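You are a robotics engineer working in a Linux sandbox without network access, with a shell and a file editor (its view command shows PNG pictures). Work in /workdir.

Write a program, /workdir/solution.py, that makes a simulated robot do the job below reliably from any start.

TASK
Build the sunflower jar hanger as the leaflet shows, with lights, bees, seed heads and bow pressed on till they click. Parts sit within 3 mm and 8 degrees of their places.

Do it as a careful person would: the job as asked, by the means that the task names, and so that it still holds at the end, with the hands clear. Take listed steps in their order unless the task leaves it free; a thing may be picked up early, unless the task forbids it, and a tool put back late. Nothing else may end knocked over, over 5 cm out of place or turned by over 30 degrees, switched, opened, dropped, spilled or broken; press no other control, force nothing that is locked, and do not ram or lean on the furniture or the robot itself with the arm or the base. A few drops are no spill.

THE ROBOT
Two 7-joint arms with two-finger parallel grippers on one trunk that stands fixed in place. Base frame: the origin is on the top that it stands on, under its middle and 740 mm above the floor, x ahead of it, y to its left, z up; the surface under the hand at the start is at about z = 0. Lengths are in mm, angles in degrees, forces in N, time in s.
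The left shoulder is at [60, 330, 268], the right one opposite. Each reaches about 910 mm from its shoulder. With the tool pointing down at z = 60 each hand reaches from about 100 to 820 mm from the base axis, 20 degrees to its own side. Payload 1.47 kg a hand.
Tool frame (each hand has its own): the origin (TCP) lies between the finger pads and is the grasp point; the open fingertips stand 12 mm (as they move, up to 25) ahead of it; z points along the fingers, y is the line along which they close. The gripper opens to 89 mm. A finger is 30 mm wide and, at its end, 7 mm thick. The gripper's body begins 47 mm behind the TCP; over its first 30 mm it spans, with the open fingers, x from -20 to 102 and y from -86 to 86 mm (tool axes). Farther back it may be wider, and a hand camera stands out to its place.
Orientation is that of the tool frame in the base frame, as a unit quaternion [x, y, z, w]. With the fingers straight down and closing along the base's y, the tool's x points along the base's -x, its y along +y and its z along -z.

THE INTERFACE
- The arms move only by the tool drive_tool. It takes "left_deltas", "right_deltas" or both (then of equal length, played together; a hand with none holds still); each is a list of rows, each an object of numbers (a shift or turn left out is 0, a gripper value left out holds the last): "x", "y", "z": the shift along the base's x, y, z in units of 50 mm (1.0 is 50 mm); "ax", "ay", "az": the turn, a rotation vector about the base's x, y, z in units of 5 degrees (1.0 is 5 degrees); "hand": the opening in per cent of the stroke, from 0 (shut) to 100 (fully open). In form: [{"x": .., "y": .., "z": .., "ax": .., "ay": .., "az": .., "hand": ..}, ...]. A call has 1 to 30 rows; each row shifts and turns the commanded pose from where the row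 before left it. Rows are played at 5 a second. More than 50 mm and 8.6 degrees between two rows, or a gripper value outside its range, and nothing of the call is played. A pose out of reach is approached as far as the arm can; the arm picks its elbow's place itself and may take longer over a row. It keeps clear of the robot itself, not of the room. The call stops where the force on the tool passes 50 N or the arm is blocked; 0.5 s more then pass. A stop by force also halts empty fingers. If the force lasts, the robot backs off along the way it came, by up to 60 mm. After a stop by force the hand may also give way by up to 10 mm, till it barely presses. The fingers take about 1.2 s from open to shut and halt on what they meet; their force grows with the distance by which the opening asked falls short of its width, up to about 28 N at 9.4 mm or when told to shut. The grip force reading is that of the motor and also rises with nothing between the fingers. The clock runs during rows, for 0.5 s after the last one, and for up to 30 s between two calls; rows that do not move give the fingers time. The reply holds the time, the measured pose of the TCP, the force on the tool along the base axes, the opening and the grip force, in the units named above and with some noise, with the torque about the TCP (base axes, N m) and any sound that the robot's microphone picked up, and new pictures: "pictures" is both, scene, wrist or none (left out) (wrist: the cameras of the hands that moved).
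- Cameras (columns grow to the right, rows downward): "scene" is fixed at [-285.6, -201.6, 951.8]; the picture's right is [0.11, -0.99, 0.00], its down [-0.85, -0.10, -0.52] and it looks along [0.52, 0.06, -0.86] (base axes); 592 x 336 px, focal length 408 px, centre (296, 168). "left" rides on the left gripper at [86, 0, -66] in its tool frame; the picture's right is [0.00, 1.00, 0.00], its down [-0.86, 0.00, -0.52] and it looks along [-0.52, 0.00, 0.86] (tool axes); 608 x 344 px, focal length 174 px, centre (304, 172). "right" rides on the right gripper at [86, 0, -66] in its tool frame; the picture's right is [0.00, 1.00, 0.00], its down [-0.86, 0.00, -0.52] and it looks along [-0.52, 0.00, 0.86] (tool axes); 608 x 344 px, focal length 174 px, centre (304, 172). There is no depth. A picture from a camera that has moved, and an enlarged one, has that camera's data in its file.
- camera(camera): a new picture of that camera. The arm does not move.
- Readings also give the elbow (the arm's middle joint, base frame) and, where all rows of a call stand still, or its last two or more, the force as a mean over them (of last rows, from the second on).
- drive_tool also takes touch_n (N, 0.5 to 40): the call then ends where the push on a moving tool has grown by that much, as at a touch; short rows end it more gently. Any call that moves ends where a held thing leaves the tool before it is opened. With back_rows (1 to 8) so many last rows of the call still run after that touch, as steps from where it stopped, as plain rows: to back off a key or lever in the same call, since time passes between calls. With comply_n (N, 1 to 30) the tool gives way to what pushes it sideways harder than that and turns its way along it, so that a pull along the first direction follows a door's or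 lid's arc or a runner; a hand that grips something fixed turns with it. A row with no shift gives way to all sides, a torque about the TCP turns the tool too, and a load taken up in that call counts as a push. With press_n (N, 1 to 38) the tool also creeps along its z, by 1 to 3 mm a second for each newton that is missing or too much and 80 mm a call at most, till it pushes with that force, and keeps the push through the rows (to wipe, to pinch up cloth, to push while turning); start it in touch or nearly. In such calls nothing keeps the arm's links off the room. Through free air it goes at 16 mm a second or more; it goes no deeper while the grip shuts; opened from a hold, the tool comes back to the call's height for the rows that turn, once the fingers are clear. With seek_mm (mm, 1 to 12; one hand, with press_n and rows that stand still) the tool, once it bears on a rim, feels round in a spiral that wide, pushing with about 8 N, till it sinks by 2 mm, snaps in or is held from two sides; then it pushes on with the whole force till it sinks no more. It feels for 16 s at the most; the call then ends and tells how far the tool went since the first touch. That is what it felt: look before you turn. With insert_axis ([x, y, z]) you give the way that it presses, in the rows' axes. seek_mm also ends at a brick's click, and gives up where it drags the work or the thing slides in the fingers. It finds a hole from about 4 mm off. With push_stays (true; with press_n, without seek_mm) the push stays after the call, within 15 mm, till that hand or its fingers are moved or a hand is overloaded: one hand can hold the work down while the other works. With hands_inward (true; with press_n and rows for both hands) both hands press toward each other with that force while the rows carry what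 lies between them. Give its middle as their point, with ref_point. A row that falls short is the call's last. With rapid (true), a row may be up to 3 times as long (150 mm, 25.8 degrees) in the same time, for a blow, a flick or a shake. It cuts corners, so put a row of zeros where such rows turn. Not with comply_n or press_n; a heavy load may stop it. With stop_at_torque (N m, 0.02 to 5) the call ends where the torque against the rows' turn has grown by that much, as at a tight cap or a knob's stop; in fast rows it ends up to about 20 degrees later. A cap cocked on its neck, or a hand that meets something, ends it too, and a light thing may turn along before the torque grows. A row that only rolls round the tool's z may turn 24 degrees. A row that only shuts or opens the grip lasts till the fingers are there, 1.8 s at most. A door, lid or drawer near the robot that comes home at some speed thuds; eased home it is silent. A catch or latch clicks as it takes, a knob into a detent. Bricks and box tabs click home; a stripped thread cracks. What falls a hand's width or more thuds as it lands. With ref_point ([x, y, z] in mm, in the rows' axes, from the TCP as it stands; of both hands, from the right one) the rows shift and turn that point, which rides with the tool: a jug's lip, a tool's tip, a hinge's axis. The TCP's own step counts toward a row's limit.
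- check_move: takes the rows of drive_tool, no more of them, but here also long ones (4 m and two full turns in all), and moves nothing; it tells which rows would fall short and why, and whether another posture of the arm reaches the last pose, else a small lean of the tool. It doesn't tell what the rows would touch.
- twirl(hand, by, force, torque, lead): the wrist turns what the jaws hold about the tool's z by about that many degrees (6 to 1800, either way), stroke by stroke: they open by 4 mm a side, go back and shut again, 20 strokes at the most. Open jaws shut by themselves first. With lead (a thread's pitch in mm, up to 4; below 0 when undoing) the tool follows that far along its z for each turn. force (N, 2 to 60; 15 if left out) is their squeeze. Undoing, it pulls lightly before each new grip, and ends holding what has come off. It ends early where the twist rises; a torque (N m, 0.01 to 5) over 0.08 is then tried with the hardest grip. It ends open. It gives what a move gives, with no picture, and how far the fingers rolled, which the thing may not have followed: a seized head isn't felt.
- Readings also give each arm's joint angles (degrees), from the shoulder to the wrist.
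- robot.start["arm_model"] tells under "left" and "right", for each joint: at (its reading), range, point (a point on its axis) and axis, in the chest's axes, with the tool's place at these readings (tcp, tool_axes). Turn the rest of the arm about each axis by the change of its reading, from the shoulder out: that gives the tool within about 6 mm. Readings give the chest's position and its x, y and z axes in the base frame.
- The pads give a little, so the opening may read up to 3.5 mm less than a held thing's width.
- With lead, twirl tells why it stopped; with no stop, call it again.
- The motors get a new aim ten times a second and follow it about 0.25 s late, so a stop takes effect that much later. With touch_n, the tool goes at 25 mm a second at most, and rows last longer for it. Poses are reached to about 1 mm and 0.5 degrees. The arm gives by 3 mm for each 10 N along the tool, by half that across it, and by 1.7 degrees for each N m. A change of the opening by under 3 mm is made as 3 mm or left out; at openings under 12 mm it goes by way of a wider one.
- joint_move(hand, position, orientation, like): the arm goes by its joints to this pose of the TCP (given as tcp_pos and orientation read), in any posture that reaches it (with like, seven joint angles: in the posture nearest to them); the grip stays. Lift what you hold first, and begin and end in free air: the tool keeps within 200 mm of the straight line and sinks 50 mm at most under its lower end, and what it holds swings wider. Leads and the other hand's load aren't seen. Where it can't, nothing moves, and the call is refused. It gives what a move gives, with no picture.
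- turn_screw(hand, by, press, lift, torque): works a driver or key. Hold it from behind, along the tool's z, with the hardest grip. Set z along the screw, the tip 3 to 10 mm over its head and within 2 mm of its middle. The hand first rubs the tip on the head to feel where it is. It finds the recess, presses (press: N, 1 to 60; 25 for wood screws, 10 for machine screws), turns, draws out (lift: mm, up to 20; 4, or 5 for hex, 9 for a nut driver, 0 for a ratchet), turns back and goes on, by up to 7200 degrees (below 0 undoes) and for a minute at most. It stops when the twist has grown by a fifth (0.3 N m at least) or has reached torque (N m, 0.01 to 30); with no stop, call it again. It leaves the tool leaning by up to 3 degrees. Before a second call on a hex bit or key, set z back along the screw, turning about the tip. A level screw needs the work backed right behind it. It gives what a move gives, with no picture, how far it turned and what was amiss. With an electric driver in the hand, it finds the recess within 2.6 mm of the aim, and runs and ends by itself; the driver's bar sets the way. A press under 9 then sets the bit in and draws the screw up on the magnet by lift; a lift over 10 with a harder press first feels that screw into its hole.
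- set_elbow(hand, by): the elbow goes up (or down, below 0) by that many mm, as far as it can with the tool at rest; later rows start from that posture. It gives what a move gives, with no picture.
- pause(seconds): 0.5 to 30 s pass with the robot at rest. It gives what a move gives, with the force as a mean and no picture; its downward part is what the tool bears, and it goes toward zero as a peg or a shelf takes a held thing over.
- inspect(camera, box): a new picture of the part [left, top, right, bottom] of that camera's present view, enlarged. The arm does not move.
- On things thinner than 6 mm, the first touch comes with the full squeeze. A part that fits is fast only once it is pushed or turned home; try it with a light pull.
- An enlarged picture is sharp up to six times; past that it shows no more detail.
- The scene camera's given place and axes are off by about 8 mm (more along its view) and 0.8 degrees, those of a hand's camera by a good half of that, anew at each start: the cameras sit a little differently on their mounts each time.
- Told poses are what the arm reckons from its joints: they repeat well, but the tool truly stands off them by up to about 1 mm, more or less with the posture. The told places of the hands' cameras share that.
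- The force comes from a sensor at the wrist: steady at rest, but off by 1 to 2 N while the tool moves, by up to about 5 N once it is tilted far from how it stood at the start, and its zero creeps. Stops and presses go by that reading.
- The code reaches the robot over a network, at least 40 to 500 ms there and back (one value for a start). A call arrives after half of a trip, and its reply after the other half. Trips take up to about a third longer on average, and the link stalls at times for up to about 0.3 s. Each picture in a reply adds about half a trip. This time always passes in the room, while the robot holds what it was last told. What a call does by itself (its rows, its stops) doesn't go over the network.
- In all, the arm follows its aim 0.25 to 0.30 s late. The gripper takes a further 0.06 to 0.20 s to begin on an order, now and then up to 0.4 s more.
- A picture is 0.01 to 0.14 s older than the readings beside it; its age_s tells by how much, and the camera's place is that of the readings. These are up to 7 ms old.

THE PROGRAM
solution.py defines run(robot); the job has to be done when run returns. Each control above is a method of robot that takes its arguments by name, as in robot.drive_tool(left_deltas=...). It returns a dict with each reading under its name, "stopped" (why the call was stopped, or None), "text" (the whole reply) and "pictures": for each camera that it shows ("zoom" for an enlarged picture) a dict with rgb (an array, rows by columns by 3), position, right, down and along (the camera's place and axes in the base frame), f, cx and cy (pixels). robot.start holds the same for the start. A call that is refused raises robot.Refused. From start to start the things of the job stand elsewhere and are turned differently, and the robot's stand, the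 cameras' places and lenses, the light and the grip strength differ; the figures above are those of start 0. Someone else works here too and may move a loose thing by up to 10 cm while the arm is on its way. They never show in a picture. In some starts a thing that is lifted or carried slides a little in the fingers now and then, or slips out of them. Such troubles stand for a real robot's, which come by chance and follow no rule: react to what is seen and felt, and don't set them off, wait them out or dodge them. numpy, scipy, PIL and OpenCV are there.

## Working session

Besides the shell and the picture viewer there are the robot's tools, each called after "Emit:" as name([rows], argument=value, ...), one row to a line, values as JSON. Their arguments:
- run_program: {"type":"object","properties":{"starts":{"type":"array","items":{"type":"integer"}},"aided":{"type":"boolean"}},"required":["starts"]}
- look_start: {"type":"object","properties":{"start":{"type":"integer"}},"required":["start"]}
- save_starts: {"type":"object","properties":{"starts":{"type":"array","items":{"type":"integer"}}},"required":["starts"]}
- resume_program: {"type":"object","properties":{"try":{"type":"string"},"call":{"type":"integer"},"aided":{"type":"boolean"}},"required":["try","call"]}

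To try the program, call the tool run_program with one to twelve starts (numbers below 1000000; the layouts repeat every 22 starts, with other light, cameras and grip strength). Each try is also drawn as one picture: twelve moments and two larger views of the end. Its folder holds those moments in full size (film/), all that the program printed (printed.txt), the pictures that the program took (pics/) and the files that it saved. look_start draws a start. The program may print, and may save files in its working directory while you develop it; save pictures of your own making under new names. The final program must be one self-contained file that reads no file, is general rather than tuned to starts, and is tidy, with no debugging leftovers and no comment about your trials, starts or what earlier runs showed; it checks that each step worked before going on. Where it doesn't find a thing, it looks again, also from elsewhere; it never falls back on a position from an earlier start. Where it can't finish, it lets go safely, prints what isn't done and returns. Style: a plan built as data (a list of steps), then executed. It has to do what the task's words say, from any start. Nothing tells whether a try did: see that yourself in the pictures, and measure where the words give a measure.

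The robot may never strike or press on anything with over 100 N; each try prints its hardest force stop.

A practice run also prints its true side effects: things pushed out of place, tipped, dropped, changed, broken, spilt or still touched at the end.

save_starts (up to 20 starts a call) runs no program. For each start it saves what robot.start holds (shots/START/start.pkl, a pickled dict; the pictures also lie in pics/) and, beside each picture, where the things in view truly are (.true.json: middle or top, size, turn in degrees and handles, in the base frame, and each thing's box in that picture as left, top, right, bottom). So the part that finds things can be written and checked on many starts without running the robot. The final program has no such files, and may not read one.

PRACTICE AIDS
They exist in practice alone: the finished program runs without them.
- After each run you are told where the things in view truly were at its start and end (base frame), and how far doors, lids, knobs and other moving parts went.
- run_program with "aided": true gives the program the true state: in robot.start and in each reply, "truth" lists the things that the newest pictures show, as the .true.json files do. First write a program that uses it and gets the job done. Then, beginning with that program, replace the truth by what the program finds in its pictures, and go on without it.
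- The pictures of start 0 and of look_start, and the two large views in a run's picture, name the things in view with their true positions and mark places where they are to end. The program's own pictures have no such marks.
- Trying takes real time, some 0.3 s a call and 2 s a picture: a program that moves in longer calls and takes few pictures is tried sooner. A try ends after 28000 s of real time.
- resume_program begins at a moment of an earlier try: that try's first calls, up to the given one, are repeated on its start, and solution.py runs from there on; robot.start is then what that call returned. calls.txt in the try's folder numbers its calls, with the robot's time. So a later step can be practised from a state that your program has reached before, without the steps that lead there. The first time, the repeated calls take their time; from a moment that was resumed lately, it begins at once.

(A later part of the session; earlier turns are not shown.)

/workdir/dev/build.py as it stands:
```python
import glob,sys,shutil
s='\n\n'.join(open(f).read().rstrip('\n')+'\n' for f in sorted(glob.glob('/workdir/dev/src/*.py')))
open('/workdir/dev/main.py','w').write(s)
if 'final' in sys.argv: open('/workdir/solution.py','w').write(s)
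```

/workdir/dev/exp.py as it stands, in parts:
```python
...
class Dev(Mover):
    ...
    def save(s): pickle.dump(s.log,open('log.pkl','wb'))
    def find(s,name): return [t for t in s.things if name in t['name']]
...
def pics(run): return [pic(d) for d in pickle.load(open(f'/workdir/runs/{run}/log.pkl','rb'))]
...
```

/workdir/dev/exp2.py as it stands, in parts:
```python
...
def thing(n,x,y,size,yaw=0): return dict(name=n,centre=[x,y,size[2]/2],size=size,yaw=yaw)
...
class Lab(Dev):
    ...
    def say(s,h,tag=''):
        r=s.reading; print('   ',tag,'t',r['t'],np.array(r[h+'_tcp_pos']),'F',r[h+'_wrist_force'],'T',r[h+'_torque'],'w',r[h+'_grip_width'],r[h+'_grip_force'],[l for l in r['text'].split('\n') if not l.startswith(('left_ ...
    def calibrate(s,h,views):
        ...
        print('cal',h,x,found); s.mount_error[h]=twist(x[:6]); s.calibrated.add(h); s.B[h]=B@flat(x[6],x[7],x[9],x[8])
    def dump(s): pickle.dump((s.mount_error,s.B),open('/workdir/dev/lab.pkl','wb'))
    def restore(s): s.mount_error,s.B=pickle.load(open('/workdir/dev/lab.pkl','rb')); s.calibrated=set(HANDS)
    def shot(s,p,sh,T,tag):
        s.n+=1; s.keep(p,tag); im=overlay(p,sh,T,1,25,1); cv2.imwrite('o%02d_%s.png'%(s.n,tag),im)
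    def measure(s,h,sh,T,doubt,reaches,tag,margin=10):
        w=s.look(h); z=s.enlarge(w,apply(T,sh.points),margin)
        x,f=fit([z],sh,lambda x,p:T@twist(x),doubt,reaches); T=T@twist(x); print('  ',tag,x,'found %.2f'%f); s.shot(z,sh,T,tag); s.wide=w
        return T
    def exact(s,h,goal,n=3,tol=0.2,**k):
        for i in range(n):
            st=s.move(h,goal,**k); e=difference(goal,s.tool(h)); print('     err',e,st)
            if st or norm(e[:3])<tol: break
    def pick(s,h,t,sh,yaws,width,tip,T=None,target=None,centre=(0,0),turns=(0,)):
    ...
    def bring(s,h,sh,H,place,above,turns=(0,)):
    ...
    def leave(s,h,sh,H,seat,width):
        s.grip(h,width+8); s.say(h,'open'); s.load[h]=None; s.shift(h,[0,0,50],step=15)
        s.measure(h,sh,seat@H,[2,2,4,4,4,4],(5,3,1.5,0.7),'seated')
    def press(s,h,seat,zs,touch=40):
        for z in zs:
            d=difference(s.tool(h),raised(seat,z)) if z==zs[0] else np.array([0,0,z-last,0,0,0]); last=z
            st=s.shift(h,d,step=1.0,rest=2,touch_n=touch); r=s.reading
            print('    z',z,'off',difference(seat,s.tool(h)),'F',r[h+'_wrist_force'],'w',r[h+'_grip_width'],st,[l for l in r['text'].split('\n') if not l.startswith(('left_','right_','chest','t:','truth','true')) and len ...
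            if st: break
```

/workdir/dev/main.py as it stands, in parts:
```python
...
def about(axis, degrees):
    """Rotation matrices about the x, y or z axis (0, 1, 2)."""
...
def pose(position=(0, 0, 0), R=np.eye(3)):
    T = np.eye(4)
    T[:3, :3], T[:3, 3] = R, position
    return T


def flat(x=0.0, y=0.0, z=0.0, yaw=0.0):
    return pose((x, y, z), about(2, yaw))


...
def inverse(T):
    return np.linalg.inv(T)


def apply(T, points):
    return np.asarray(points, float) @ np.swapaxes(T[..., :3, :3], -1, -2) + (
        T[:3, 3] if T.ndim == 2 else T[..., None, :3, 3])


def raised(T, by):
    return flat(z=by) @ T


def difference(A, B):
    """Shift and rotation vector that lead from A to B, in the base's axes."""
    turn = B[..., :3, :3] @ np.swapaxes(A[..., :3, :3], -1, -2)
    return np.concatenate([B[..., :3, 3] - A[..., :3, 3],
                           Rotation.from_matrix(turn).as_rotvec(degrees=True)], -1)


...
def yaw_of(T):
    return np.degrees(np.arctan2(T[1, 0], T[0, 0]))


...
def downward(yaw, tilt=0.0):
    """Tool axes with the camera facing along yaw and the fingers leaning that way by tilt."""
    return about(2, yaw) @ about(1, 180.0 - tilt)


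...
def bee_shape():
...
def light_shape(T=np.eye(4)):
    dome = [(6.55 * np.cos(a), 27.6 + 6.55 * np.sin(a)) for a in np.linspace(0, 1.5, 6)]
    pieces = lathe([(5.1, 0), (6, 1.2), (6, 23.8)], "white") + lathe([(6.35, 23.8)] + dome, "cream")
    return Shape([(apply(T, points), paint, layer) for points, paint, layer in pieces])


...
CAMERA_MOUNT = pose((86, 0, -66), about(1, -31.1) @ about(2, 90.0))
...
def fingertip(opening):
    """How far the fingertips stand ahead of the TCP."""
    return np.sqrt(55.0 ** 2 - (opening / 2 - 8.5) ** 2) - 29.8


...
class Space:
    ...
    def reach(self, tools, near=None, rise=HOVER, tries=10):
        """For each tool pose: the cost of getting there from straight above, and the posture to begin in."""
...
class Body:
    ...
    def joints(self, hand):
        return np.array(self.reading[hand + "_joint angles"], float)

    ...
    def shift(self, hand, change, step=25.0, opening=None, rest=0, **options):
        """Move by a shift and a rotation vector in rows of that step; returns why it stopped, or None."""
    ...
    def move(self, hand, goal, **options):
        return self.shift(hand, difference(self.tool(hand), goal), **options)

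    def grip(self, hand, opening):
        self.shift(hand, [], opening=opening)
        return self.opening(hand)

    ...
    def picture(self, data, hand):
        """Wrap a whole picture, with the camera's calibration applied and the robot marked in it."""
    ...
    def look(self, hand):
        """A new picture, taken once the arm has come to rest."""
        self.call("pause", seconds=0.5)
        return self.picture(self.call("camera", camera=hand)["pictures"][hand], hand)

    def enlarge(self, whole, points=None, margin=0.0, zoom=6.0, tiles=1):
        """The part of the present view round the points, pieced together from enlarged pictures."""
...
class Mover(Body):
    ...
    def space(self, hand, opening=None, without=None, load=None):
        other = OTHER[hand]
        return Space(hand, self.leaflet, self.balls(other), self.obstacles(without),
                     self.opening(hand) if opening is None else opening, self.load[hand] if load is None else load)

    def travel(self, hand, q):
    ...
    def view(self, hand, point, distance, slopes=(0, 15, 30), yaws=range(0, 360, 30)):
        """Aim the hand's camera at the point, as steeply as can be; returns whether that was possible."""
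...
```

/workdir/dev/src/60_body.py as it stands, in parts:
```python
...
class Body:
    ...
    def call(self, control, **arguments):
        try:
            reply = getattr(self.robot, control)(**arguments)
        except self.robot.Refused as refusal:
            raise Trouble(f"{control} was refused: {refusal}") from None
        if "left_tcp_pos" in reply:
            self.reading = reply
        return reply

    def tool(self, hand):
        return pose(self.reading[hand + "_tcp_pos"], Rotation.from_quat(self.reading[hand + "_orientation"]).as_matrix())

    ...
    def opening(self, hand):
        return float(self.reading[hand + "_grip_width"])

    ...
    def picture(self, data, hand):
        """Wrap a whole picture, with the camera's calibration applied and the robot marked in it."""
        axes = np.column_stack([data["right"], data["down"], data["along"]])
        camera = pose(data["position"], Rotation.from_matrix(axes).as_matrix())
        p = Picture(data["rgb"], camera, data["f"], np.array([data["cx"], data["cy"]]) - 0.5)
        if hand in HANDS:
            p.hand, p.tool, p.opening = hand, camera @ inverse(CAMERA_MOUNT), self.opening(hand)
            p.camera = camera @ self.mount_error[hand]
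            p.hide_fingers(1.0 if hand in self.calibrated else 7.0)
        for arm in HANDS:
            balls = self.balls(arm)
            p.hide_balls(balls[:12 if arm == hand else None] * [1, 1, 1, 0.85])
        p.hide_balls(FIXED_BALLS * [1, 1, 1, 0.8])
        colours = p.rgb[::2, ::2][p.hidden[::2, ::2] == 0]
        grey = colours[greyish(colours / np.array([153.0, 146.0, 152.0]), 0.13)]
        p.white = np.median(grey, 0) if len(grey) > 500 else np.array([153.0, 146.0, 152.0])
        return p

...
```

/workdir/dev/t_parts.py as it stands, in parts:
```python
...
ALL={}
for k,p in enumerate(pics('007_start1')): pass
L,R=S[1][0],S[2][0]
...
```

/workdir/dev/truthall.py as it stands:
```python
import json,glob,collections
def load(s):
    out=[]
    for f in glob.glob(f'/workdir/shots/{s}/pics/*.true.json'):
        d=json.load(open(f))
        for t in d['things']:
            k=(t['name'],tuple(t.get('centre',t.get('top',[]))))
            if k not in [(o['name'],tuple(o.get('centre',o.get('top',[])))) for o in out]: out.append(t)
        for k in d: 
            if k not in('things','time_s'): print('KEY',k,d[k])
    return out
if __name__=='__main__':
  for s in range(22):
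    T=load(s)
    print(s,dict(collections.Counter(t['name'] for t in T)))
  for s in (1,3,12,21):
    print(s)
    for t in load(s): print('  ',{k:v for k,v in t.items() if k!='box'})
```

```bash
cd /workdir; sed 's/\["[a-z]* joints allow[^]]*\]"\]//' runs/010_start1/printed.txt | head -60; ls runs/010_start1; cat dev/mont.py
```

```text
pick red [1.11 1.14 1.4  1.62 1.89 2.11 2.38 2.99]
   table [ 0.04 -0.03  0.22  0.01  0.02  0.96] found 0.97
     err [ 0.36  0.53  0.13 -0.12  0.11 -0.27] None
     err [ 0.16 -0.57  0.03 -0.12  0.11  0.3 ] None
    down t 52.7 [ 295.6 -511.7   26.2] F [-0.1, -0.2, 0.0] T [0.03, -0.02, 0.0] w 47.9 0.0 
    shut t 54.2 [ 295.7 -511.7   26.2] F [0.0, -0.3, 0.3] T [0.03, -0.01, 0.0] w 35.3 27.5 
   gripped [ 0.51 -0.45  0.43  0.23 -0.05 -0.07] found 0.94
   nominal->gripped [-0.32  0.22 -0.4  -0.45 -0.16  0.38]
    up t 57.5 [ 295.3 -510.7   86.6] F [0.1, -0.2, -0.3] T [0.04, 0.0, 0.0] w 35.3 27.7 
   lifted [ 0.06 -0.12 -0.39 -0.    0.16 -0.02] found 0.97
mount [-1.27 -0.07 -0.7   0.03  0.02  0.07]
bring [1.71 1.97 2.21 0.99 0.96 1.04 1.26 1.49]
   above [ 0.73  1.05  0.6   0.01 -0.11  0.36] found 0.96
   board [ 0.42  0.02  0.04 -0.04  0.02 -0.05] 0.73 target [ 321.52 -208.81   46.01]
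   board [ 0.48  0.03  0.13 -0.03  0.04 -0.05] 0.71 target [ 321.53 -208.89   46.11]
   board [ 0.45  0.04  0.09 -0.05  0.05 -0.05] 0.72 target [ 321.55 -208.86   46.06]
     err [ 0.35  0.22 -0.02 -0.25  0.1  -0.03] None
     err [-0.15 -0.58 -0.62 -0.09 -0.07 -0.03] None
    z 8 off [-0.15  0.52  7.98  0.31 -0.16  0.05] F [0.2, -0.2, -0.1] w 35.3 None  []
    z 7 off [ 0.05  0.72  6.88  0.39 -0.08  0.05] F [0.2, -0.2, 0.0] w 35.3 None  []
    z 6 off [-0.15  0.62  5.78  0.39 -0.08  0.05] F [-0.1, -0.3, 0.1] w 35.3 None  []
    z 5 off [-0.05  0.52  5.28  0.31 -0.16  0.05] F [-0.2, -1.1, 1.7] w 35.3 None  []
    z 4 off [ 0.15  0.32  4.98  0.39 -0.08  0.05] F [-0.5, -1.3, 2.3] w 35.3 None  []
    z 3 off [-0.15  0.32  2.98  0.39 -0.08  0.05] F [0.3, -0.1, 0.1] w 35.3 None  []
    z 2 off [-0.15  0.32  2.08  0.39 -0.08  0.05] F [-0.1, 0.0, 0.2] w 35.3 None  []
    z 1 off [ 0.05  0.42  1.98  0.39 -0.08  0.05] F [-0.5, -0.4, 2.7] w 35.3 None  []
    z 0 off [ 0.05  0.42  1.98  0.39 -0.08  0.05] F [-0.5, -0.4, 2.8] w 35.3 None  []
    z -1 off [ 0.05  0.42  1.88  0.39 -0.08  0.05] F [-2.1, -1.0, 5.9] w 35.3 None  []
    z -2 off [ 0.15  0.32  1.88  0.39 -0.08  0.05] F [-3.3, -1.5, 8.8] w 35.3 None  []
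    z -3 off [ 0.15  0.42  1.78  0.39 -0.08  0.05] F [-4.6, -2.1, 11.7] w 35.3 None  []
    z -4 off [ 0.25  0.42  1.68  0.39 -0.08  0.05] F [-5.7, -2.7, 14.3] w 35.3 None  []
    z -5 off [ 0.25  0.32  1.28  0.39 -0.08  0.05] F [-6.8, -2.9, 16.5] w 35.3 None  []
    z -6 off [ 0.35  0.42 -0.22  0.48 -0.    0.05] F [-7.0, -3.1, 16.5] w 35.3 None ["right joints allow a turn about the tool's z of: [100.0, -340.0]", 'heard: snap'] []
    z -8 off [ 0.25  0.42 -1.02  0.48 -0.   -0.03] F [-8.0, -3.4, 19.0] w 35.3 None  []
   pressed [ 0.14  0.06  1.91  0.01  0.43 -0.24] found 0.93
    open t 92.7 [ 322.6 -209.3   70.3] F [-0.2, -0.1, 0.3] T [0.02, -0.03, 0.0] w 43.8 0.1 
   seated [0.44 0.12 0.82 0.13 0.51 0.05] found 0.96
pick bee [1.21 2.19]
   table [-0.23  0.09  0.12 -0.01 -0.01 -0.46] found 0.75
     err [-0.35 -0.6  -0.3   0.   -0.   -0.09] None
     err [ 0.15  0.1  -0.2  -0.11 -0.02 -0.09] None
    down t 115.1 [446.7  31.7  26.8] F [-0.1, -0.3, 0.0] T [0.04, -0.01, 0.0] w 28.7 0.0 
    shut t 116.7 [447.4  31.8  26.9] F [-0.2, 0.2, 0.1] T [-0.02, -0.03, 0.01] w 18.9 28.2 
   gripped [-0.33  0.1   0.36 -0.26  0.08 -0.3 ] found 0.48
   nominal->gripped [-0.56  0.01 -0.46  0.37  0.1   0.21]
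    up t 119.9 [446.6  32.   87.1] F [0.0, 0.0, -0.3] T [0.01, 0.01, 0.02] w 18.9 27.9 
   lifted [ 0.34 -0.03 -0.42  0.   -0.22 -0.15] found 0.56
mount [ 0.11 -0.03  1.36  0.1   0.13 -0.03]
bring [0.6]
   above [-0.69 -0.13 -0.36  0.21  0.04  0.11] found 0.66
   board [-0.27  0.42  0.08 -0.03 -0.03  0.15] 0.69 target [ 305.28 -134.95   12.04]
   board [-0.28  0.43  0.12 -0.08 -0.06  0.14] 0.70 target [ 305.32 -134.94   12.04]
   board [-0.28  0.43  0.12 -0.09 -0.06  0.14] 0.70 target [ 305.32 -134.94   12.03]
     err [ 0.57  0.36 -0.35  0.09 -0.22  0.09] None
     err [-0.83 -0.14  0.55  0.18  0.18  0.09] None
    z 6 off [ 0.27  0.26  5.45 -0.31 -0.13  0.09] F [0.1, 0.0, 0.1] w 18.9 None  []
    z 5 off [ 0.17  0.16  4.65 -0.31 -0.13  0.09] F [0.0, 0.1, 0.2] w 18.9 None  []
    z 4 off [ 0.07  0.16  3.45 -0.31 -0.13  0.09] F [-0.1, 0.0, 0.1] w 18.9 None  []
    z 3 off [ 0.07  0.26  2.55 -0.31 -0.13  0.09] F [-0.1, -0.1, 0.1] w 18.9 None  []
    z 2 off [ 0.07 -0.04  1.45 -0.31 -0.13  0.09] F [-0.1, -0.1, 0.3] w 18.9 None  []
calls.txt
film
film.png
log.pkl
o01_table.png
o02_gripped.png
o03_lifted.png
o04_above.png
o05_board.png
o06_pressed.png
o07_seated.png
o08_table.png
o09_gripped.png
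o10_lifted.png
o11_above.png
o12_board.png
o13_pressed.png
o14_seated.png
pics
printed.txt
solution.py
import sys,cv2,numpy as np
def mont(ims,cols,scale=1):
    h=max(i.shape[0] for i in ims); w=max(i.shape[1] for i in ims)
    rows=(len(ims)+cols-1)//cols
    M=np.zeros((rows*h,cols*w,3),np.uint8)
    for k,i in enumerate(ims):
        M[k//cols*h:k//cols*h+i.shape[0],k%cols*w:k%cols*w+i.shape[1]]=i
    if scale!=1: M=cv2.resize(M,None,fx=scale,fy=scale,interpolation=cv2.INTER_CUBIC if scale>1 else cv2.INTER_AREA)
    return M
if __name__=='__main__':
    out,cols,scale=sys.argv[1],int(sys.argv[2]),float(sys.argv[3])
    ims=[]
    for f in sys.argv[4:]:
        i=cv2.imread(f); cv2.putText(i,f[-34:],(3,12),0,0.4,(0,0,255),1); ims.append(i)
    cv2.imwrite(out,mont(ims,cols,scale))
```

```bash
cd /workdir; tail -5 runs/010_start1/calls.txt; python3 - <<'E'
s=open('dev/src/60_body.py').read()
s=s.replace("p.hand, p.tool, p.opening = hand, camera @ inverse(CAMERA_MOUNT), self.opening(hand)","p.hand, p.tool, p.opening = hand, self.tool(hand), self.opening(hand)")
open('dev/src/60_body.py','w').write(s)
import sys; sys.path.insert(0,'dev')
from exp import *
P=pics('010_start1')
for p in P:
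    r=p.read; h=p.hand
    T=pose(r[h+'_tcp_pos'],Rotation.from_quat(r[h+'_orientation']).as_matrix())
    print(p.tag,h,difference(np.eye(4),inverse(T)@p.tool),[k for k in r if not k.startswith(('left','right'))])
# truth light yaw vs. model
P=pics('007_start1'); print([p.tag for p in P])
E
python3 dev/build.py; cd runs/010_start1; python3 ../../dev/mont.py ../../v/tmp.png 4 0.6 o06* o07* o09* o11* o12* o13* o14*
```

```text
131 153.3 s drive_tool
132 154.9 s drive_tool
133 156.1 s pause
134 156.3 s camera
135 156.6 s inspect
table right [ 1.4  -0.01  0.77 -0.03  0.03  0.03] ['stopped', 't', 'chest position', 'chest axes', 'truth']
gripped right [ 1.26 -0.06  0.59 -0.13  0.01  0.05] ['stopped', 't', 'chest position', 'chest axes', 'truth']
lifted right [ 1.27 -0.04  0.71 -0.03  0.02 -0.07] ['stopped', 't', 'chest position', 'chest axes', 'truth']
above right [ 0.78  0.98  0.4  -0.11 -0.11  0.03] ['stopped', 't', 'chest position', 'chest axes', 'truth']
board right [ 0.78  0.98  0.4  -0.11 -0.11  0.03] ['stopped', 't', 'chest position', 'chest axes', 'truth']
pressed right [ 0.39  0.99  0.05 -0.12 -0.08  0.06] ['stopped', 't', 'chest position', 'chest axes', 'truth']
seated right [ 0.5   1.05  0.24 -0.13 -0.08  0.1 ] ['stopped', 't', 'chest position', 'chest axes', 'truth']
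table left [ 0.43  0.14 -1.11  0.01 -0.11  0.07] ['stopped', 't', 'chest position', 'chest axes', 'truth']
gripped left [ 0.45  0.23 -1.29  0.14 -0.11  0.02] ['stopped', 't', 'chest position', 'chest axes', 'truth']
lifted left [ 0.09  0.07 -1.36  0.14 -0.09  0.03] ['stopped', 't', 'chest position', 'chest axes', 'truth']
above left [ 0.51 -0.09 -0.87  0.06  0.06  0.03] ['stopped', 't', 'chest position', 'chest axes', 'truth']
board left [ 0.51 -0.09 -0.87  0.06  0.06  0.03] ['stopped', 't', 'chest position', 'chest axes', 'truth']
pressed left [ 0.38 -0.19 -1.26  0.08  0.02  0.09] ['stopped', 't', 'chest position', 'chest axes', 'truth']
seated left [-0.04  0.   -1.21  0.12 -0.06  0.08] ['stopped', 't', 'chest position', 'chest axes', 'truth']
['board', 'board', 'board', 'board', 'board', 'board', 'board', 'board', 'board', 'board', 'board', 'board', 'board', 'board', 'board', 'board', 'board', 'board', 'board', 'board', 'board', 'bee', 'bee', 'bee', 'bee', 'peg light', 'peg light', 'peg light', 'peg light', 'bow', 'bow', 'bow', 'bow', 'welcome plate', 'welcome plate', 'welcome plate', 'welcome plate', 'bow', 'bow', 'bow', 'bow', 'resin bee', 'resin bee', 'resin bee', 'rack', 'rack', 'rack', 'raffia band', 'raffia band', 'raffia band', 'board', 'board', 'board', 'board', 'board', 'board', 'board', 'board', 'board', 'board', 'board', 'board', 'board', 'board', 'board', 'board', 'board', 'board', 'board', 'board', 'board', 'board', 'board', 'board', 'board', 'board', 'board', 'board', 'wooden leaf', 'wooden leaf', 'wooden leaf', 'red', 'red', 'red', 'brown', 'brown', 'brown', 'large yellow petal ring', 'large yellow petal ring', 'large yellow petal ring']
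```

View /workdir/v/tmp.png

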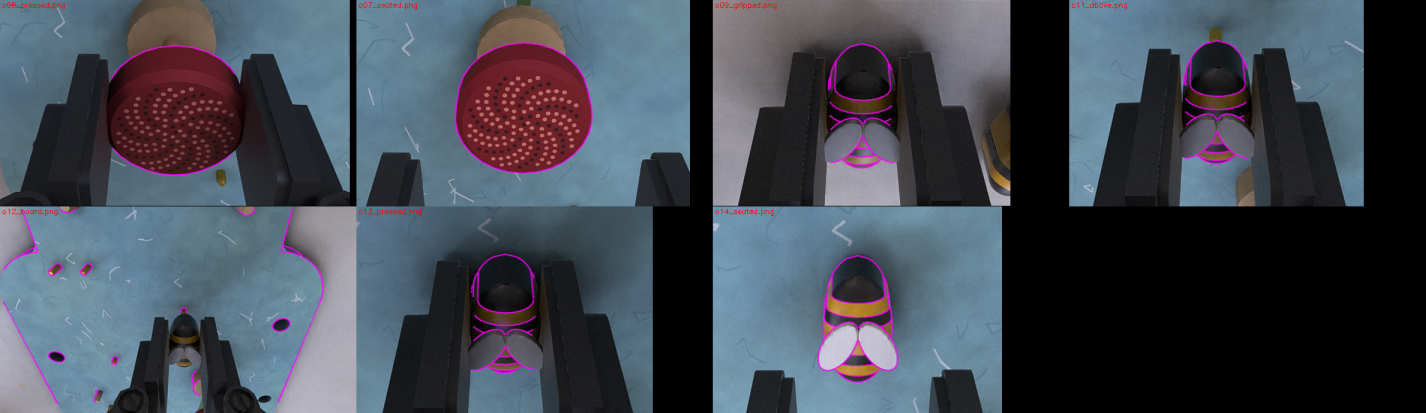

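```bash
cd /workdir
sed -i "s/and len(l)<400\]/and len(l)<400 and 'joints allow' not in l]/g" dev/exp2.py
cat >> dev/exp2.py <<'E'
    def push(s,h,P,yaws=range(0,360,30),**k):
        "press on the point P (base frame) with shut fingertips"
        goals=[pose(P+[0,0,fingertip(0)+6],downward(y)) for y in yaws]
        cur=s.tool(h); G=pose(P+[0,0,fingertip(0)+6],downward(yaw_of(cur)+180))
        s.move(h,raised(G,10),opening=0); s.grip(h,0); s.say(h,'shut'); s.move(h,G)
        s.shift(h,[0,0,-12],step=2,touch_n=3); s.say(h,'touch'); print('      tip above P',s.tool(h)[2,3]-fingertip(0)-P[2])
        for f in (10,20,30,38):
            st=s.shift(h,[],rest=6,press_n=f,**k); s.say(h,f'press {f} {st}'); print('      ',difference(G,s.tool(h)),[k for k in s.reading if not k.startswith(('left','right'))])
            if 'snap' in s.reading['text']: break
        s.shift(h,[0,0,30]); s.grip(h,50)
    def pick_light(s,h,t,tilt=25,u0=30):
        sh=light_shape(LYING); T=flat(*t['centre'][:2]); 
        assert s.view(h,T[:3,3],170); s.grip(h,88)
        w=s.look(h); z=s.enlarge(w,apply(T,sh.points),25); best=[]
        for yaw in range(0,360,20):
            T0=T@flat(yaw=yaw); x,f=fit([z],sh,lambda x,p:T0@flat(x[0],x[1],0,x[2]),[4,4,10],(4,2,1)); best.append((f,T0@flat(x[0],x[1],0,x[2])))
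        print([round(b[0],2) for b in best]); T=max(best,key=lambda b:b[0])[1]; s.shot(z,sh,T,'lying'); print('lying yaw',yaw_of(T),'truth',t['yaw'])
        R=downward(180,tilt); G=pose(np.array([u0-17,0,1.2])-R@[15,0,fingertip(12)],R)
        c,q=s.space(h,26,t).reach([T@G],s.joints(h)); print(c); assert c[0]<99
        s.travel(h,q[0]); s.grip(h,50)
        T=s.measure(h,sh,T,[3,3,.5,.2,.2,5],(3,1.5,0.7),'table'); T=flat(*T[:2,3],0,yaw_of(T))
        s.move(h,raised(T@G,22),opening=26); s.exact(h,T@G,1,0.4,step=8,touch_n=4); s.say(h,'down')
        s.grip(h,0); s.say(h,'shut'); H=inverse(s.tool(h))@T@LYING; sh=light_shape()
        s.things.remove(t); s.shift(h,[0,0,60]); s.say(h,'up')
        T=s.measure(h,sh,s.tool(h)@H,[2,2,2,4,4,.01],(3,1.5,0.7),'lifted')
        return inverse(s.tool(h))@T
LYING=flat(z=6.2)@pose(R=about(1,89))@flat(z=-17)
E
cat > solution.py <<'E'
import sys,time,traceback; sys.path.insert(0,'/workdir/dev')
from exp2 import *
def run(robot):
    d=Lab(robot); d.restore(); t0=time.time(); d.parked.add('right')
    try:
        h='left'; B=d.B[h]
        d.push(h,np.array([305.7,-134.9,28.]),comply_n=2)
        d.measure(h,bee_shape(),B@flat(-70,14,12),[2,2,4,4,4,4],(5,3,1.5,0.7),'seated')
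        d.shift(h,[0,0,50])
        t=d.find('light')[4]
        H=d.pick_light(h,t); sh=light_shape()
        spot=(330,270)
        goals=[flat(*spot,0,y)@inverse(H) for y in range(0,360,15)]
        c,q=d.space(h).reach(goals,d.joints(h)); print(c); k=np.argmin(c); assert c[k]<99
        d.travel(h,q[k])
        T=d.measure(h,sh,d.tool(h)@H,[2,2,2,4,4,.01],(3,1.5,0.7),'turned'); H=inverse(d.tool(h))@T
        G=flat(*spot,0,15*k)@inverse(H)
        d.move(h,raised(G,6)); d.exact(h,raised(G,-3),1,step=1.5,touch_n=1.5); d.say(h,'stood')
        d.measure(h,sh,d.tool(h)@H,[2,2,2,4,4,.01],(3,1.5,0.7),'stood')
        d.grip(h,22); d.grip(h,45); d.shift(h,[0,0,60])
        T=d.measure(h,sh,flat(*spot),[2,2,2,4,4,.01],(3,1.5,0.7),'free')
        t=thing('standing',*T[:2,3],[13,13,34]); d.things.append(t)
        H=d.pick(h,t,sh,range(0,360,45),12,14)
        seat,H=d.bring(h,sh,H,flat(-56,84,2),12,range(0,360,45))
        d.exact(h,raised(seat,15),1); d.exact(h,raised(seat,12),1)
        d.press(h,seat,[11,10,9,8,6,4,2,1,0,-1,-2,-3,-4,-5],touch=12)
        d.leave(h,sh,H,seat,13)
        d.push(h,apply(seat@H,[0,0,35]),comply_n=2)
        d.measure(h,sh,seat@H,[2,2,4,4,4,.01],(5,3,1.5,0.7),'seated')
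    finally: d.save(); print('real',time.time()-t0,'sim',d.reading['t'])
E
```

```text
(no output)
```

Emit:
resume_program(try="010_start1", call=135, aided=true)

```text
start 1: the program ran to its end; ended at 281 s after 102 calls; force stops 0; side effects: none; picture: runs/011_start1/film.png
truly, at the start (base frame, mm): jar shaped board middle [287.0, -195.0, 27.0], turned -94.0 degrees; wooden leaf middle [579.0, -492.0, 5.0], turned 87.0 degrees; wooden leaf middle [360.0, -567.0, 5.0], turned 175.0 degrees; wooden leaf middle [607.0, -681.0, 5.0], turned -30.0 degrees; large orange petal ring middle [190.0, -546.0, 6.0], turned -101.0 degrees; large yellow petal ring middle [470.0, -547.0, 6.0], turned -93.0 degrees; small orange petal ring middle [327.0, -694.0, 6.0], turned 91.0 degrees; small yellow petal ring middle [679.0, -507.0, 6.0], turned 163.0 degrees; raffia band middle [266.0, 64.0, 6.0], turned -93.0 degrees; welcome plate middle [457.0, 156.0, 5.0], turned -179.0 degrees; peg light middle [453.0, 276.0, 6.0], turned 34.0 degrees; peg light middle [209.0, 100.0, 6.0], turned 100.0 degrees; peg light middle [524.0, 230.0, 6.0], turned 59.0 degrees; peg light middle [573.0, 127.0, 6.0], turned 148.0 degrees; peg light middle [317.0, 209.0, 6.0], turned 116.0 degrees; resin bee middle [578.0, 215.0, 7.0], turned -160.0 degrees
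truly, at the end (base frame, mm): jar shaped board middle [288.0, -194.0, 27.0], turned -94.0 degrees; wooden leaf middle [579.0, -492.0, 5.0], turned 87.0 degrees; wooden leaf middle [360.0, -567.0, 5.0], turned 175.0 degrees; wooden leaf middle [607.0, -681.0, 5.0], turned -30.0 degrees; large orange petal ring middle [190.0, -546.0, 6.0], turned -101.0 degrees; large yellow petal ring middle [470.0, -547.0, 6.0], turned -93.0 degrees; small orange petal ring middle [327.0, -694.0, 6.0], turned 91.0 degrees; small yellow petal ring middle [679.0, -507.0, 6.0], turned 163.0 degrees; raffia band middle [266.0, 64.0, 6.0], turned -93.0 degrees; peg light middle [209.0, 100.0, 6.0], turned 100.0 degrees; peg light middle [524.0, 230.0, 6.0], turned 59.0 degrees; peg light middle [573.0, 127.0, 6.0], turned 148.0 degrees; peg light middle [374.0, -153.0, 21.0], turned -152.0 degrees; resin bee middle [578.0, 215.0, 7.0], turned -160.0 degrees; resin bee middle [305.0, -135.0, 20.0], turned 87.0 degrees; resin bee middle [451.0, -13.0, 7.0], turned 177.0 degrees
z 8 off [-0.07 -0.15  7.77  0.33 -0.24  0.4 ] F [0.0, -0.8, 0.5] w 12.9 None [] []
    z 6 off [-0.17 -0.15  6.47  0.33 -0.08  0.4 ] F [0.2, -0.2, 0.2] w 12.9 None [] []
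    z 4 off [ 0.03 -0.05  4.07  0.33 -0.08  0.4 ] F [0.1, -0.2, 0.2] w 12.9 None [] []
    z 2 off [ 0.13 -0.25  3.07  0.33 -0.24  0.4 ] F [-0.1, 0.0, 2.6] w 12.9 None [] []
    z 1 off [ 0.13 -0.45  3.07  0.33 -0.08  0.4 ] F [-0.8, 0.8, 4.9] w 12.9 None [] []
    z 0 off [ 0.13 -0.55  3.07  0.41 -0.16  0.4 ] F [-1.4, 1.7, 6.8] w 12.9 None [] []
    z -1 off [ 0.13 -0.55  3.07  0.33 -0.08  0.31] F [-1.6, 1.1, 8.1] w 12.9 None [] []
    z -2 off [ 0.23 -0.65  2.97  0.41 -0.16  0.4 ] F [-2.8, 3.8, 10.6] w 12.9 None [] []
    z -3 off [ 0.23 -0.55  2.97  0.33 -0.08  0.31] F [-2.8, 2.9, 11.7] w 12.9 None [] []
    z -4 off [ 0.23 -0.65  2.97  0.33 -0.08  0.4 ] F [-3.3, 4.0, 13.6] w 12.9 None [] []
    z -5 off [ 0.23 -0.65  2.97  0.33 -0.08  0.31] F [-3.9, 4.7, 15.2] w 12.9 None [] []
    open t 258.8 [ 374.8 -153.3   44.4] F [0.1, -0.1, 0.1] T [0.0, 0.03, 0.0] w 21.3 0.1 []
   seated [ 0.45 -0.35  3.06 -0.42 -0.3   0.1 ] found 0.57
    shut t 264.7 [ 374.  -153.7   77.5] F [0.1, -0.2, 0.3] T [0.03, 0.02, 0.01] w 0.0 20.9 []
    touch t 267.1 [ 374.9 -153.7   64.3] F [0.0, 0.1, 0.8] T [-0.01, 0.02, 0.01] w 0.0 22.2 ["stopped in row 4 (left hand): the force on the tool changed by as much as was asked; the commanded pose now lies on the row's line, as far along as the tool got"]
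      tip above P 2.7983240174273973
    press 10 None t 269.3 [ 375.8 -155.9   63.7] F [-0.1, 0.2, 9.6] T [0.01, 0.02, 0.02] w 0.0 21.5 []
       [ 1.39 -2.46 -3.8  -0.57 -0.07  0.  ] ['stopped', 'text', 't', 'chest position', 'chest axes', 'truth', 'pictures']
    press 20 None t 271.4 [ 377.1 -156.6   62.9] F [0.1, 0.1, 18.2] T [0.01, 0.03, 0.01] w 0.0 22.3 []
       [ 2.69 -3.16 -4.6  -0.98 -0.46  0.  ] ['stopped', 'text', 't', 'chest position', 'chest axes', 'truth', 'pictures']
    press 30 None t 273.6 [ 377.1 -156.7   62.8] F [-1.2, 2.1, 30.0] T [0.08, 0.01, 0.02] w 0.0 21.9 []
       [ 2.69 -3.26 -4.7  -0.83 -0.63  0.  ] ['stopped', 'text', 't', 'chest position', 'chest axes', 'truth', 'pictures']
    press 38 None t 275.7 [ 377.  -156.4   62.8] F [-0.6, 0.7, 36.8] T [0.03, 0.02, 0.01] w 0.0 22.2 []
       [ 2.59 -2.96 -4.7  -1.4  -1.02 -0.08] ['stopped', 'text', 't', 'chest position', 'chest axes', 'truth', 'pictures']
   seated [ 0.17 -0.3   0.93  1.04  1.28 -0.  ] found 0.54
real 108.71806168556213 sim 279.9
```

```bash
cd /workdir; head -52 runs/011_start1/printed.txt | cut -c1-250; cd runs/011_start1; ls o*; python3 ../../dev/mont.py ../../v/tmp.png 4 0.6 o*
```

```text
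    shut t 159.2 [ 305.2 -134.3   68.5] F [0.1, 0.3, 0.2] T [-0.04, 0.01, 0.01] w 0.0 20.7 []
    touch t 161.9 [ 305.7 -135.4   52.5] F [0.0, 0.0, 0.8] T [0.01, 0.01, 0.01] w 0.0 21.9 ["stopped in row 5 (left hand): the force on the tool changed by as much as was asked; the commanded pose now lies on the row's line, as far along as the tool 
      tip above P -0.0392123608725079
    press 10 None t 164.0 [ 305.7 -135.3   52.2] F [-1.5, 2.0, 9.8] T [0.04, 0.02, 0.02] w 0.0 21.5 []
       [ 0.   -0.4  -6.34 -0.32  0.01 -0.08] ['stopped', 'text', 't', 'chest position', 'chest axes', 'truth', 'pictures']
    press 20 None t 166.2 [ 305.4 -135.    51.9] F [-0.1, 1.3, 19.2] T [0.02, 0.0, 0.02] w 0.0 21.8 []
       [-0.3  -0.1  -6.64 -0.57 -0.07  0.  ] ['stopped', 'text', 't', 'chest position', 'chest axes', 'truth', 'pictures']
    press 30 None t 168.4 [ 305.5 -134.7   50.8] F [-1.8, 3.4, 30.6] T [0.12, 0.03, 0.02] w 0.0 22.3 ['heard: snap']
       [-0.2   0.2  -7.74 -0.57 -0.23  0.  ] ['stopped', 'text', 't', 'chest position', 'chest axes', 'heard', 'truth', 'pictures']
   seated [-0.44  0.26 -0.09  0.01 -0.06  0.42] found 0.74
[np.float32(0.56), np.float32(0.56), np.float32(0.57), np.float32(0.11), np.float32(0.13), np.float32(0.25), np.float32(0.25), np.float32(0.25), np.float32(0.08), np.float32(0.26), np.float32(0.28), np.float32(0.29), np.float32(0.07), np.float32(0.16
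lying yaw 22.78420653497262 truth 116.0
[0.92]
   table [ 0.47 -0.23  0.24 -0.    0.04  0.01] found 0.55
     err [ 0.7  -0.21 -0.33  0.16 -0.1   0.22] None
    down t 189.3 [327.3 213.1  30. ] F [-0.4, 0.0, -0.2] T [0.01, -0.03, 0.03] w 25.9 0.0 []
    shut t 190.9 [326.9 213.   29.8] F [0.1, 0.2, -0.4] T [-0.02, 0.05, 0.02] w 12.2 27.8 []
    up t 192.2 [327.2 213.6  90.1] F [0.0, 0.3, -0.8] T [-0.04, 0.06, 0.02] w 12.2 27.4 []
   lifted [ 0.38 -0.18 -0.22 -0.58 -1.08  0.  ] found 0.49
[ inf  inf 6.03 3.24 2.17 1.51 1.35 1.8  2.12 2.39 1.8  2.84 2.4  1.8  1.69 1.64 1.66 1.78 2.03 2.6  4.49  inf  inf  inf]
   turned [ 0.96  0.02 -0.2   0.03  0.38  0.  ] found 0.33
     err [-0.38 -0.48  3.5  -0.15  0.11  0.04] stopped in row 6 (left hand): the force on the tool changed by as much as was asked; the commanded pose now lies on the row's line, as far along as the tool got
    stood t 203.7 [330.  245.6  28.5] F [0.6, 1.1, 1.4] T [-0.23, 0.02, 0.09] w 12.2 27.5 ["stopped in row 6 (left hand): the force on the tool changed by as much as was asked; the commanded pose now lies on the row's line, as far along as the tool g
   stood [ 0.24 -0.07  0.02  0.29  0.08  0.  ] found 0.56
   free [-0.25 -0.2  -0.42 -0.84 -0.27  0.  ] found 0.63
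pick standing [2.89 2.62 2.39 2.14 1.9  1.65 1.53 1.48]
   table [-0.09 -0.85  0.06  0.03  0.04  0.08] found 0.56
     err [-0.06 -0.25  0.06  0.17 -0.19  0.  ] None
    down t 221.2 [329.6 268.7  39.2] F [0.2, 0.1, 0.3] T [0.0, 0.02, 0.0] w 24.5 0.1 []
    shut t 222.7 [329.7 268.8  39.4] F [0.0, 0.1, 0.4] T [-0.01, 0.0, 0.0] w 12.9 27.4 []
   gripped [ 0.1   0.13  0.5   0.47  0.33 -0.09] found 0.44
   nominal->gripped [ 0.24  0.03 -0.24  0.2   0.69  0.1 ]
    up t 225.9 [329.1 269.1  99.4] F [0.2, 0.1, 0.1] T [0.0, 0.03, 0.0] w 12.9 28.2 []
   lifted [-0.28 -0.34  0.09  0.23 -0.13  0.02] found 0.42
bring [0.94 0.87 2.6  2.1  1.87 1.61 1.36 1.13]
   above [-0.19 -0.25  0.25 -0.16 -0.17  0.03] found 0.38
   board [ 0.16  0.49  0.18 -0.06 -0.03  0.1 ] 0.74 target [ 374.44 -153.5     2.07]
   board [ 0.1   0.41  0.11 -0.03 -0.02  0.13] 0.71 target [ 374.34 -153.39    2.06]
   board [ 0.15  0.42  0.12 -0.08 -0.05  0.11] 0.72 target [ 374.36 -153.47    1.96]
     err [ 0.33  0.15  0.37 -0.15 -0.07 -0.09] None
     err [-0.17 -0.05 -0.13 -0.07 -0.15 -0.09] None
    z 11 off [ 0.13 -0.05 10.77  0.33 -0.24  0.4 ] F [0.1, 0.2, 0.1] w 12.9 None [] []
    z 10 off [-0.07  0.25  9.87  0.33 -0.08  0.4 ] F [-0.1, -0.1, 0.1] w 12.9 None [] []
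    z 9 off [ 0.03  0.05  8.77  0.33 -0.08  0.4 ] F [0.1, -0.1, 0.3] w 12.9 None [] []
    z 8 off [-0.07 -0.15  7.77  0.33 -0.24  0.4 ] F [0.0, -0.8, 0.5] w 12.9 None [] []
    z 6 off [-0.17 -0.15  6.47  0.33 -0.08  0.4 ] F [0.2, -0.2, 0.2] w 12.9 None [] []
    z 4 off [ 0.03 -0.05  4.07  0.33 -0.08  0.4 ] F [0.1, -0.2, 0.2] w 12.9 None [] []
    z 2 off [ 0.13 -0.25  3.07  0.33 -0.24  0.4 ] F [-0.1, 0.0, 2.6] w 12.9 None [] []
    z 1 off [ 0.13 -0.45  3.07  0.33 -0.08  0.4 ] F [-0.8, 0.8, 4.9] w 12.9 None [] []
    z 0 off [ 0.13 -0.55  3.07  0.41 -0.16  0.4 ] F [-1.4, 1.7, 6.8] w 12.9 None [] []
    z -1 off [ 0.13 -0.55  3.07  0.33 -0.08  0.31] F [-1.6, 1.1, 8.1] w 12.9 None [] []
    z -2 off [ 0.23 -0.65  2.97  0.41 -0.16  0.4 ] F [-2.8, 3.8, 10.6] w 12.9 None [] []
o01_seated.png
o02_lying.png
o03_table.png
o04_lifted.png
o05_turned.png
o06_stood.png
o07_free.png
o08_table.png
o09_gripped.png
o10_lifted.png
o11_above.png
o12_board.png
o13_seated.png
o14_seated.png
```

View /workdir/v/tmp.png

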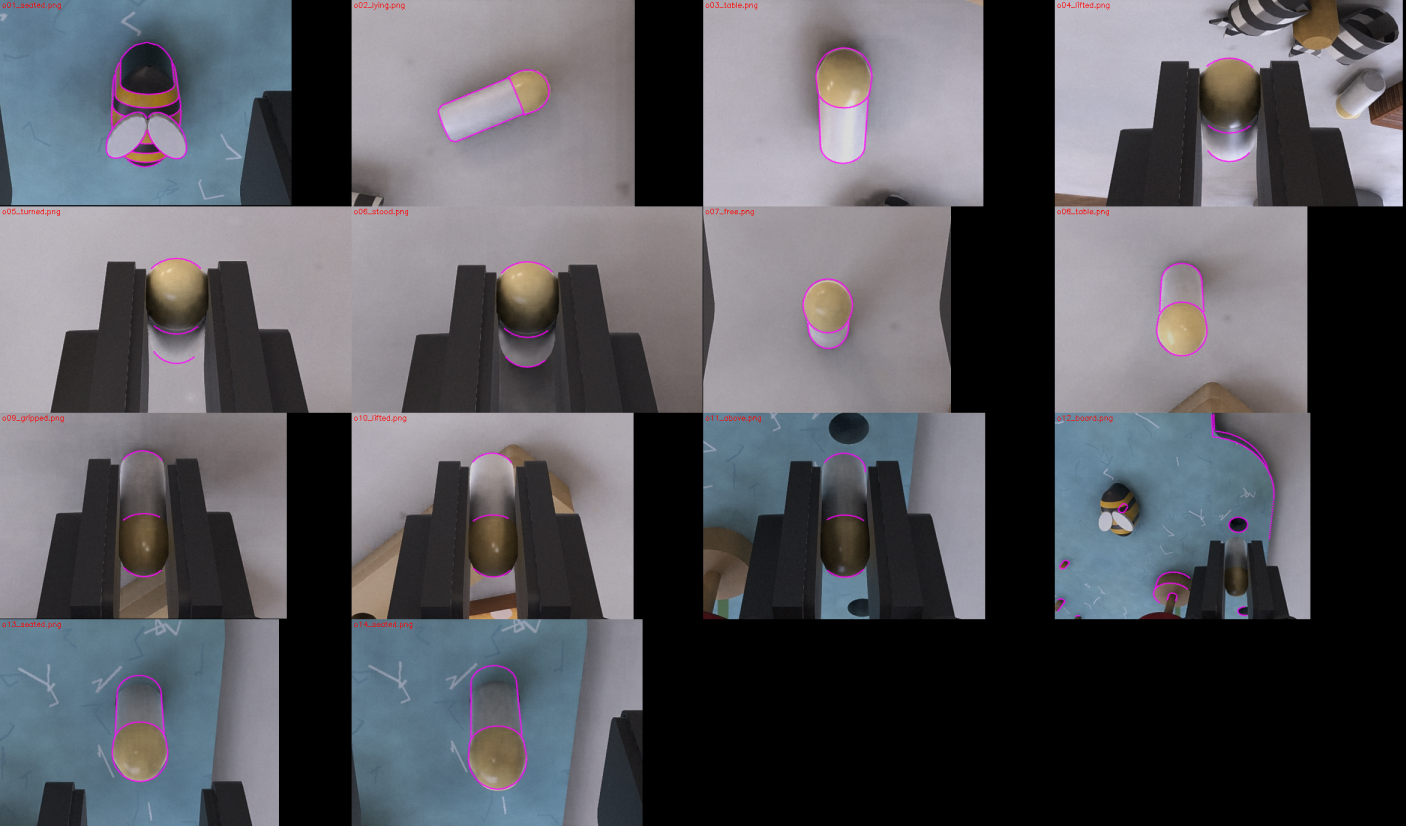

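```bash
cd /workdir; tail -42 runs/011_start1/calls.txt | tr '\n' ';'; cat >> dev/exp2.py <<'E'
_call=Lab.call
def call(s,control,**k):
    r=_call(s,control,**k)
    if 'heard' in r: print('      HEARD',r['heard'],control,r.get('t'))
    return r
Lab.call=call
E
cat > solution.py <<'E'
import sys,time,traceback; sys.path.insert(0,'/workdir/dev')
from exp2 import *
def run(robot):
    d=Lab(robot); d.restore(); t0=time.time(); d.parked.add('right')
    try:
        h='left'; B=d.B[h]
        d.say(h,'start'); T=d.tool(h); R=downward(yaw_of(T)+180)
        d.move(h,pose([374.4,-153.4,70],R),opening=0); d.grip(h,0)
        d.shift(h,[0,0,-12],step=2,touch_n=3); d.say(h,'touch')
        for i in range(14):
            st=d.shift(h,[0,0,-1.5],rest=2); d.say(h,f'{i} {st}')
            if st or 'heard' in d.reading: break
        d.shift(h,[0,0,30]); d.grip(h,30)
        d.move(h,pose([374.4,-153.4,44],R),step=5); d.grip(h,0); d.say(h,'grip')
        for i in range(8):
            st=d.shift(h,[0,0,1],rest=2); d.say(h,f'pull {i} {st}')
    finally: d.save(); print('real',time.time()-t0,'sim',d.reading['t'])
E
```

```text
196 227.4 s camera;197 227.7 s inspect;198 230.8 s joint_move;199 232.8 s drive_tool;200 234.0 s pause;201 234.2 s camera;202 234.6 s inspect;203 234.9 s inspect;204 236.2 s drive_tool;205 237.2 s drive_tool;206 238.5 s drive_tool;207 239.8 s drive_tool;208 241.2 s drive_tool;209 242.5 s drive_tool;210 244.1 s drive_tool;211 245.7 s drive_tool;212 247.2 s drive_tool;213 248.6 s drive_tool;214 249.9 s drive_tool;215 251.3 s drive_tool;216 252.6 s drive_tool;217 253.9 s drive_tool;218 255.3 s drive_tool;219 256.6 s drive_tool;220 258.8 s drive_tool;221 260.4 s drive_tool;222 261.6 s pause;223 261.8 s camera;224 262.1 s inspect;225 263.7 s drive_tool;226 264.7 s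 drive_tool;227 265.6 s drive_tool;228 267.1 s drive_tool;229 269.3 s drive_tool;230 271.4 s drive_tool;231 273.6 s drive_tool;232 275.7 s drive_tool;233 276.9 s drive_tool;234 278.6 s drive_tool;235 279.9 s pause;236 280.1 s camera;237 280.4 s inspect;
```

Emit:
resume_program(try="011_start1", call=237, aided=true)

```text
start 1: the program ran to its end; ended at 322 s after 29 calls; force stops 0; side effects: jar light is still touched; picture: runs/012_start1/film.png
truly, at the start (base frame, mm): jar shaped board middle [287.0, -195.0, 27.0], turned -94.0 degrees; wooden leaf middle [579.0, -492.0, 5.0], turned 87.0 degrees; wooden leaf middle [360.0, -567.0, 5.0], turned 175.0 degrees; wooden leaf middle [607.0, -681.0, 5.0], turned -30.0 degrees; large orange petal ring middle [190.0, -546.0, 6.0], turned -101.0 degrees; large yellow petal ring middle [470.0, -547.0, 6.0], turned -93.0 degrees; small orange petal ring middle [327.0, -694.0, 6.0], turned 91.0 degrees; small yellow petal ring middle [679.0, -507.0, 6.0], turned 163.0 degrees; raffia band middle [266.0, 64.0, 6.0], turned -93.0 degrees; welcome plate middle [457.0, 156.0, 5.0], turned -179.0 degrees; peg light middle [453.0, 276.0, 6.0], turned 34.0 degrees; peg light middle [209.0, 100.0, 6.0], turned 100.0 degrees; peg light middle [524.0, 230.0, 6.0], turned 59.0 degrees; peg light middle [573.0, 127.0, 6.0], turned 148.0 degrees; peg light middle [317.0, 209.0, 6.0], turned 116.0 degrees; resin bee middle [578.0, 215.0, 7.0], turned -160.0 degrees
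truly, at the end (base frame, mm): jar shaped board middle [288.0, -194.0, 31.0], turned -94.0 degrees; wooden leaf middle [579.0, -492.0, 5.0], turned 87.0 degrees; wooden leaf middle [360.0, -567.0, 5.0], turned 175.0 degrees; wooden leaf middle [607.0, -681.0, 5.0], turned -30.0 degrees; large orange petal ring middle [190.0, -546.0, 6.0], turned -101.0 degrees; large yellow petal ring middle [470.0, -547.0, 6.0], turned -93.0 degrees; small orange petal ring middle [327.0, -694.0, 6.0], turned 91.0 degrees; small yellow petal ring middle [679.0, -507.0, 6.0], turned 163.0 degrees; raffia band middle [266.0, 64.0, 6.0], turned -93.0 degrees; welcome plate middle [457.0, 156.0, 5.0], turned -179.0 degrees; peg light middle [209.0, 100.0, 6.0], turned 100.0 degrees; peg light middle [524.0, 230.0, 6.0], turned 59.0 degrees; peg light middle [573.0, 127.0, 6.0], turned 148.0 degrees; peg light middle [375.0, -153.0, 28.0], turned -149.0 degrees; resin bee middle [578.0, 215.0, 7.0], turned -160.0 degrees; resin bee middle [306.0, -134.0, 24.0], turned 87.0 degrees
0.0 22.2 ["stopped in row 6 (left hand): the force on the tool changed by as much as was asked; the commanded pose now lies on the row's line, as far along as the tool got"]
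    0 None t 286.3 [ 374.3 -154.2   63. ] F [-0.3, 0.1, 2.6] T [0.02, -0.02, 0.02] w 0.0 21.7 []
    1 None t 287.6 [ 374.4 -154.3   62.8] F [-1.3, 2.1, 6.5] T [0.04, 0.01, 0.01] w 0.0 21.4 []
    2 None t 288.9 [ 374.5 -154.2   62.8] F [-1.7, 1.4, 7.7] T [0.05, 0.04, 0.01] w 0.0 21.7 []
    3 None t 290.3 [ 374.6 -154.4   62.7] F [-3.0, 3.2, 11.3] T [0.1, 0.05, 0.01] w 0.0 22.0 []
    4 None t 291.6 [ 374.7 -154.5   62.7] F [-3.4, 4.2, 13.0] T [0.1, 0.03, 0.01] w 0.0 22.2 []
    5 None t 293.0 [ 374.8 -154.4   62.4] F [-3.2, 5.7, 16.2] T [0.14, 0.04, 0.01] w 0.0 22.3 []
    6 None t 294.3 [ 374.9 -154.4   62.4] F [-3.9, 6.3, 17.9] T [0.17, 0.07, 0.02] w 0.0 22.2 []
    7 None t 295.7 [ 375.  -154.5   62.4] F [-4.6, 7.2, 19.8] T [0.19, 0.06, 0.02] w 0.0 22.2 []
    8 None t 297.0 [ 375.  -154.7   62.3] F [-5.7, 9.1, 23.3] T [0.22, 0.11, 0.03] w 0.0 21.5 []
    9 None t 298.4 [ 375.1 -154.7   62.3] F [-6.1, 10.3, 25.3] T [0.23, 0.14, 0.02] w 0.0 22.0 []
    10 None t 299.7 [ 375.3 -154.7   62.3] F [-7.2, 12.1, 28.8] T [0.3, 0.17, 0.01] w 0.0 21.7 []
    11 None t 301.0 [ 375.5 -154.7   62.4] F [-7.8, 12.9, 30.7] T [0.31, 0.17, 0.01] w 0.0 22.2 []
    12 None t 302.4 [ 375.7 -154.7   62.4] F [-7.9, 14.3, 33.6] T [0.33, 0.15, 0.0] w 0.0 22.1 []
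    13 None t 303.7 [ 375.9 -154.8   62.4] F [-8.0, 14.8, 35.2] T [0.36, 0.21, 0.03] w 0.0 21.7 []
    grip t 310.0 [ 374.4 -153.3   43.4] F [0.4, 0.0, 0.2] T [0.01, 0.03, 0.01] w 12.9 28.3 []
    pull 0 None t 311.3 [ 374.1 -153.4   43.7] F [0.1, -0.3, 0.3] T [0.01, -0.01, 0.02] w 12.9 28.3 []
    pull 1 None t 313.4 [ 374.7 -153.5   45.3] F [-0.7, -0.4, -0.8] T [-0.04, -0.06, 0.01] w 12.9 27.7 []
    pull 2 None t 314.8 [ 374.6 -153.4   46.2] F [-0.3, -0.2, -3.4] T [-0.01, -0.11, 0.03] w 12.9 28.3 []
    pull 3 None t 316.1 [ 374.4 -153.5   46.8] F [-0.4, -0.2, -3.5] T [0.03, -0.12, 0.01] w 12.9 28.2 []
    pull 4 None t 317.4 [ 374.5 -153.4   48.3] F [-0.5, -0.2, -3.7] T [0.05, -0.16, 0.01] w 12.9 28.0 []
    pull 5 None t 318.8 [ 374.5 -153.3   49.1] F [-0.3, -0.1, -3.7] T [0.03, -0.16, 0.0] w 12.9 28.0 []
    pull 6 None t 320.1 [ 374.4 -153.4   50.4] F [-0.6, -0.1, -3.9] T [0.04, -0.2, 0.01] w 12.9 28.2 []
    pull 7 None t 321.5 [ 374.3 -153.5   51.2] F [-0.5, -0.2, -4.0] T [0.05, -0.19, 0.01] w 12.9 28.2 []
real 38.00836396217346 sim 321.5
```

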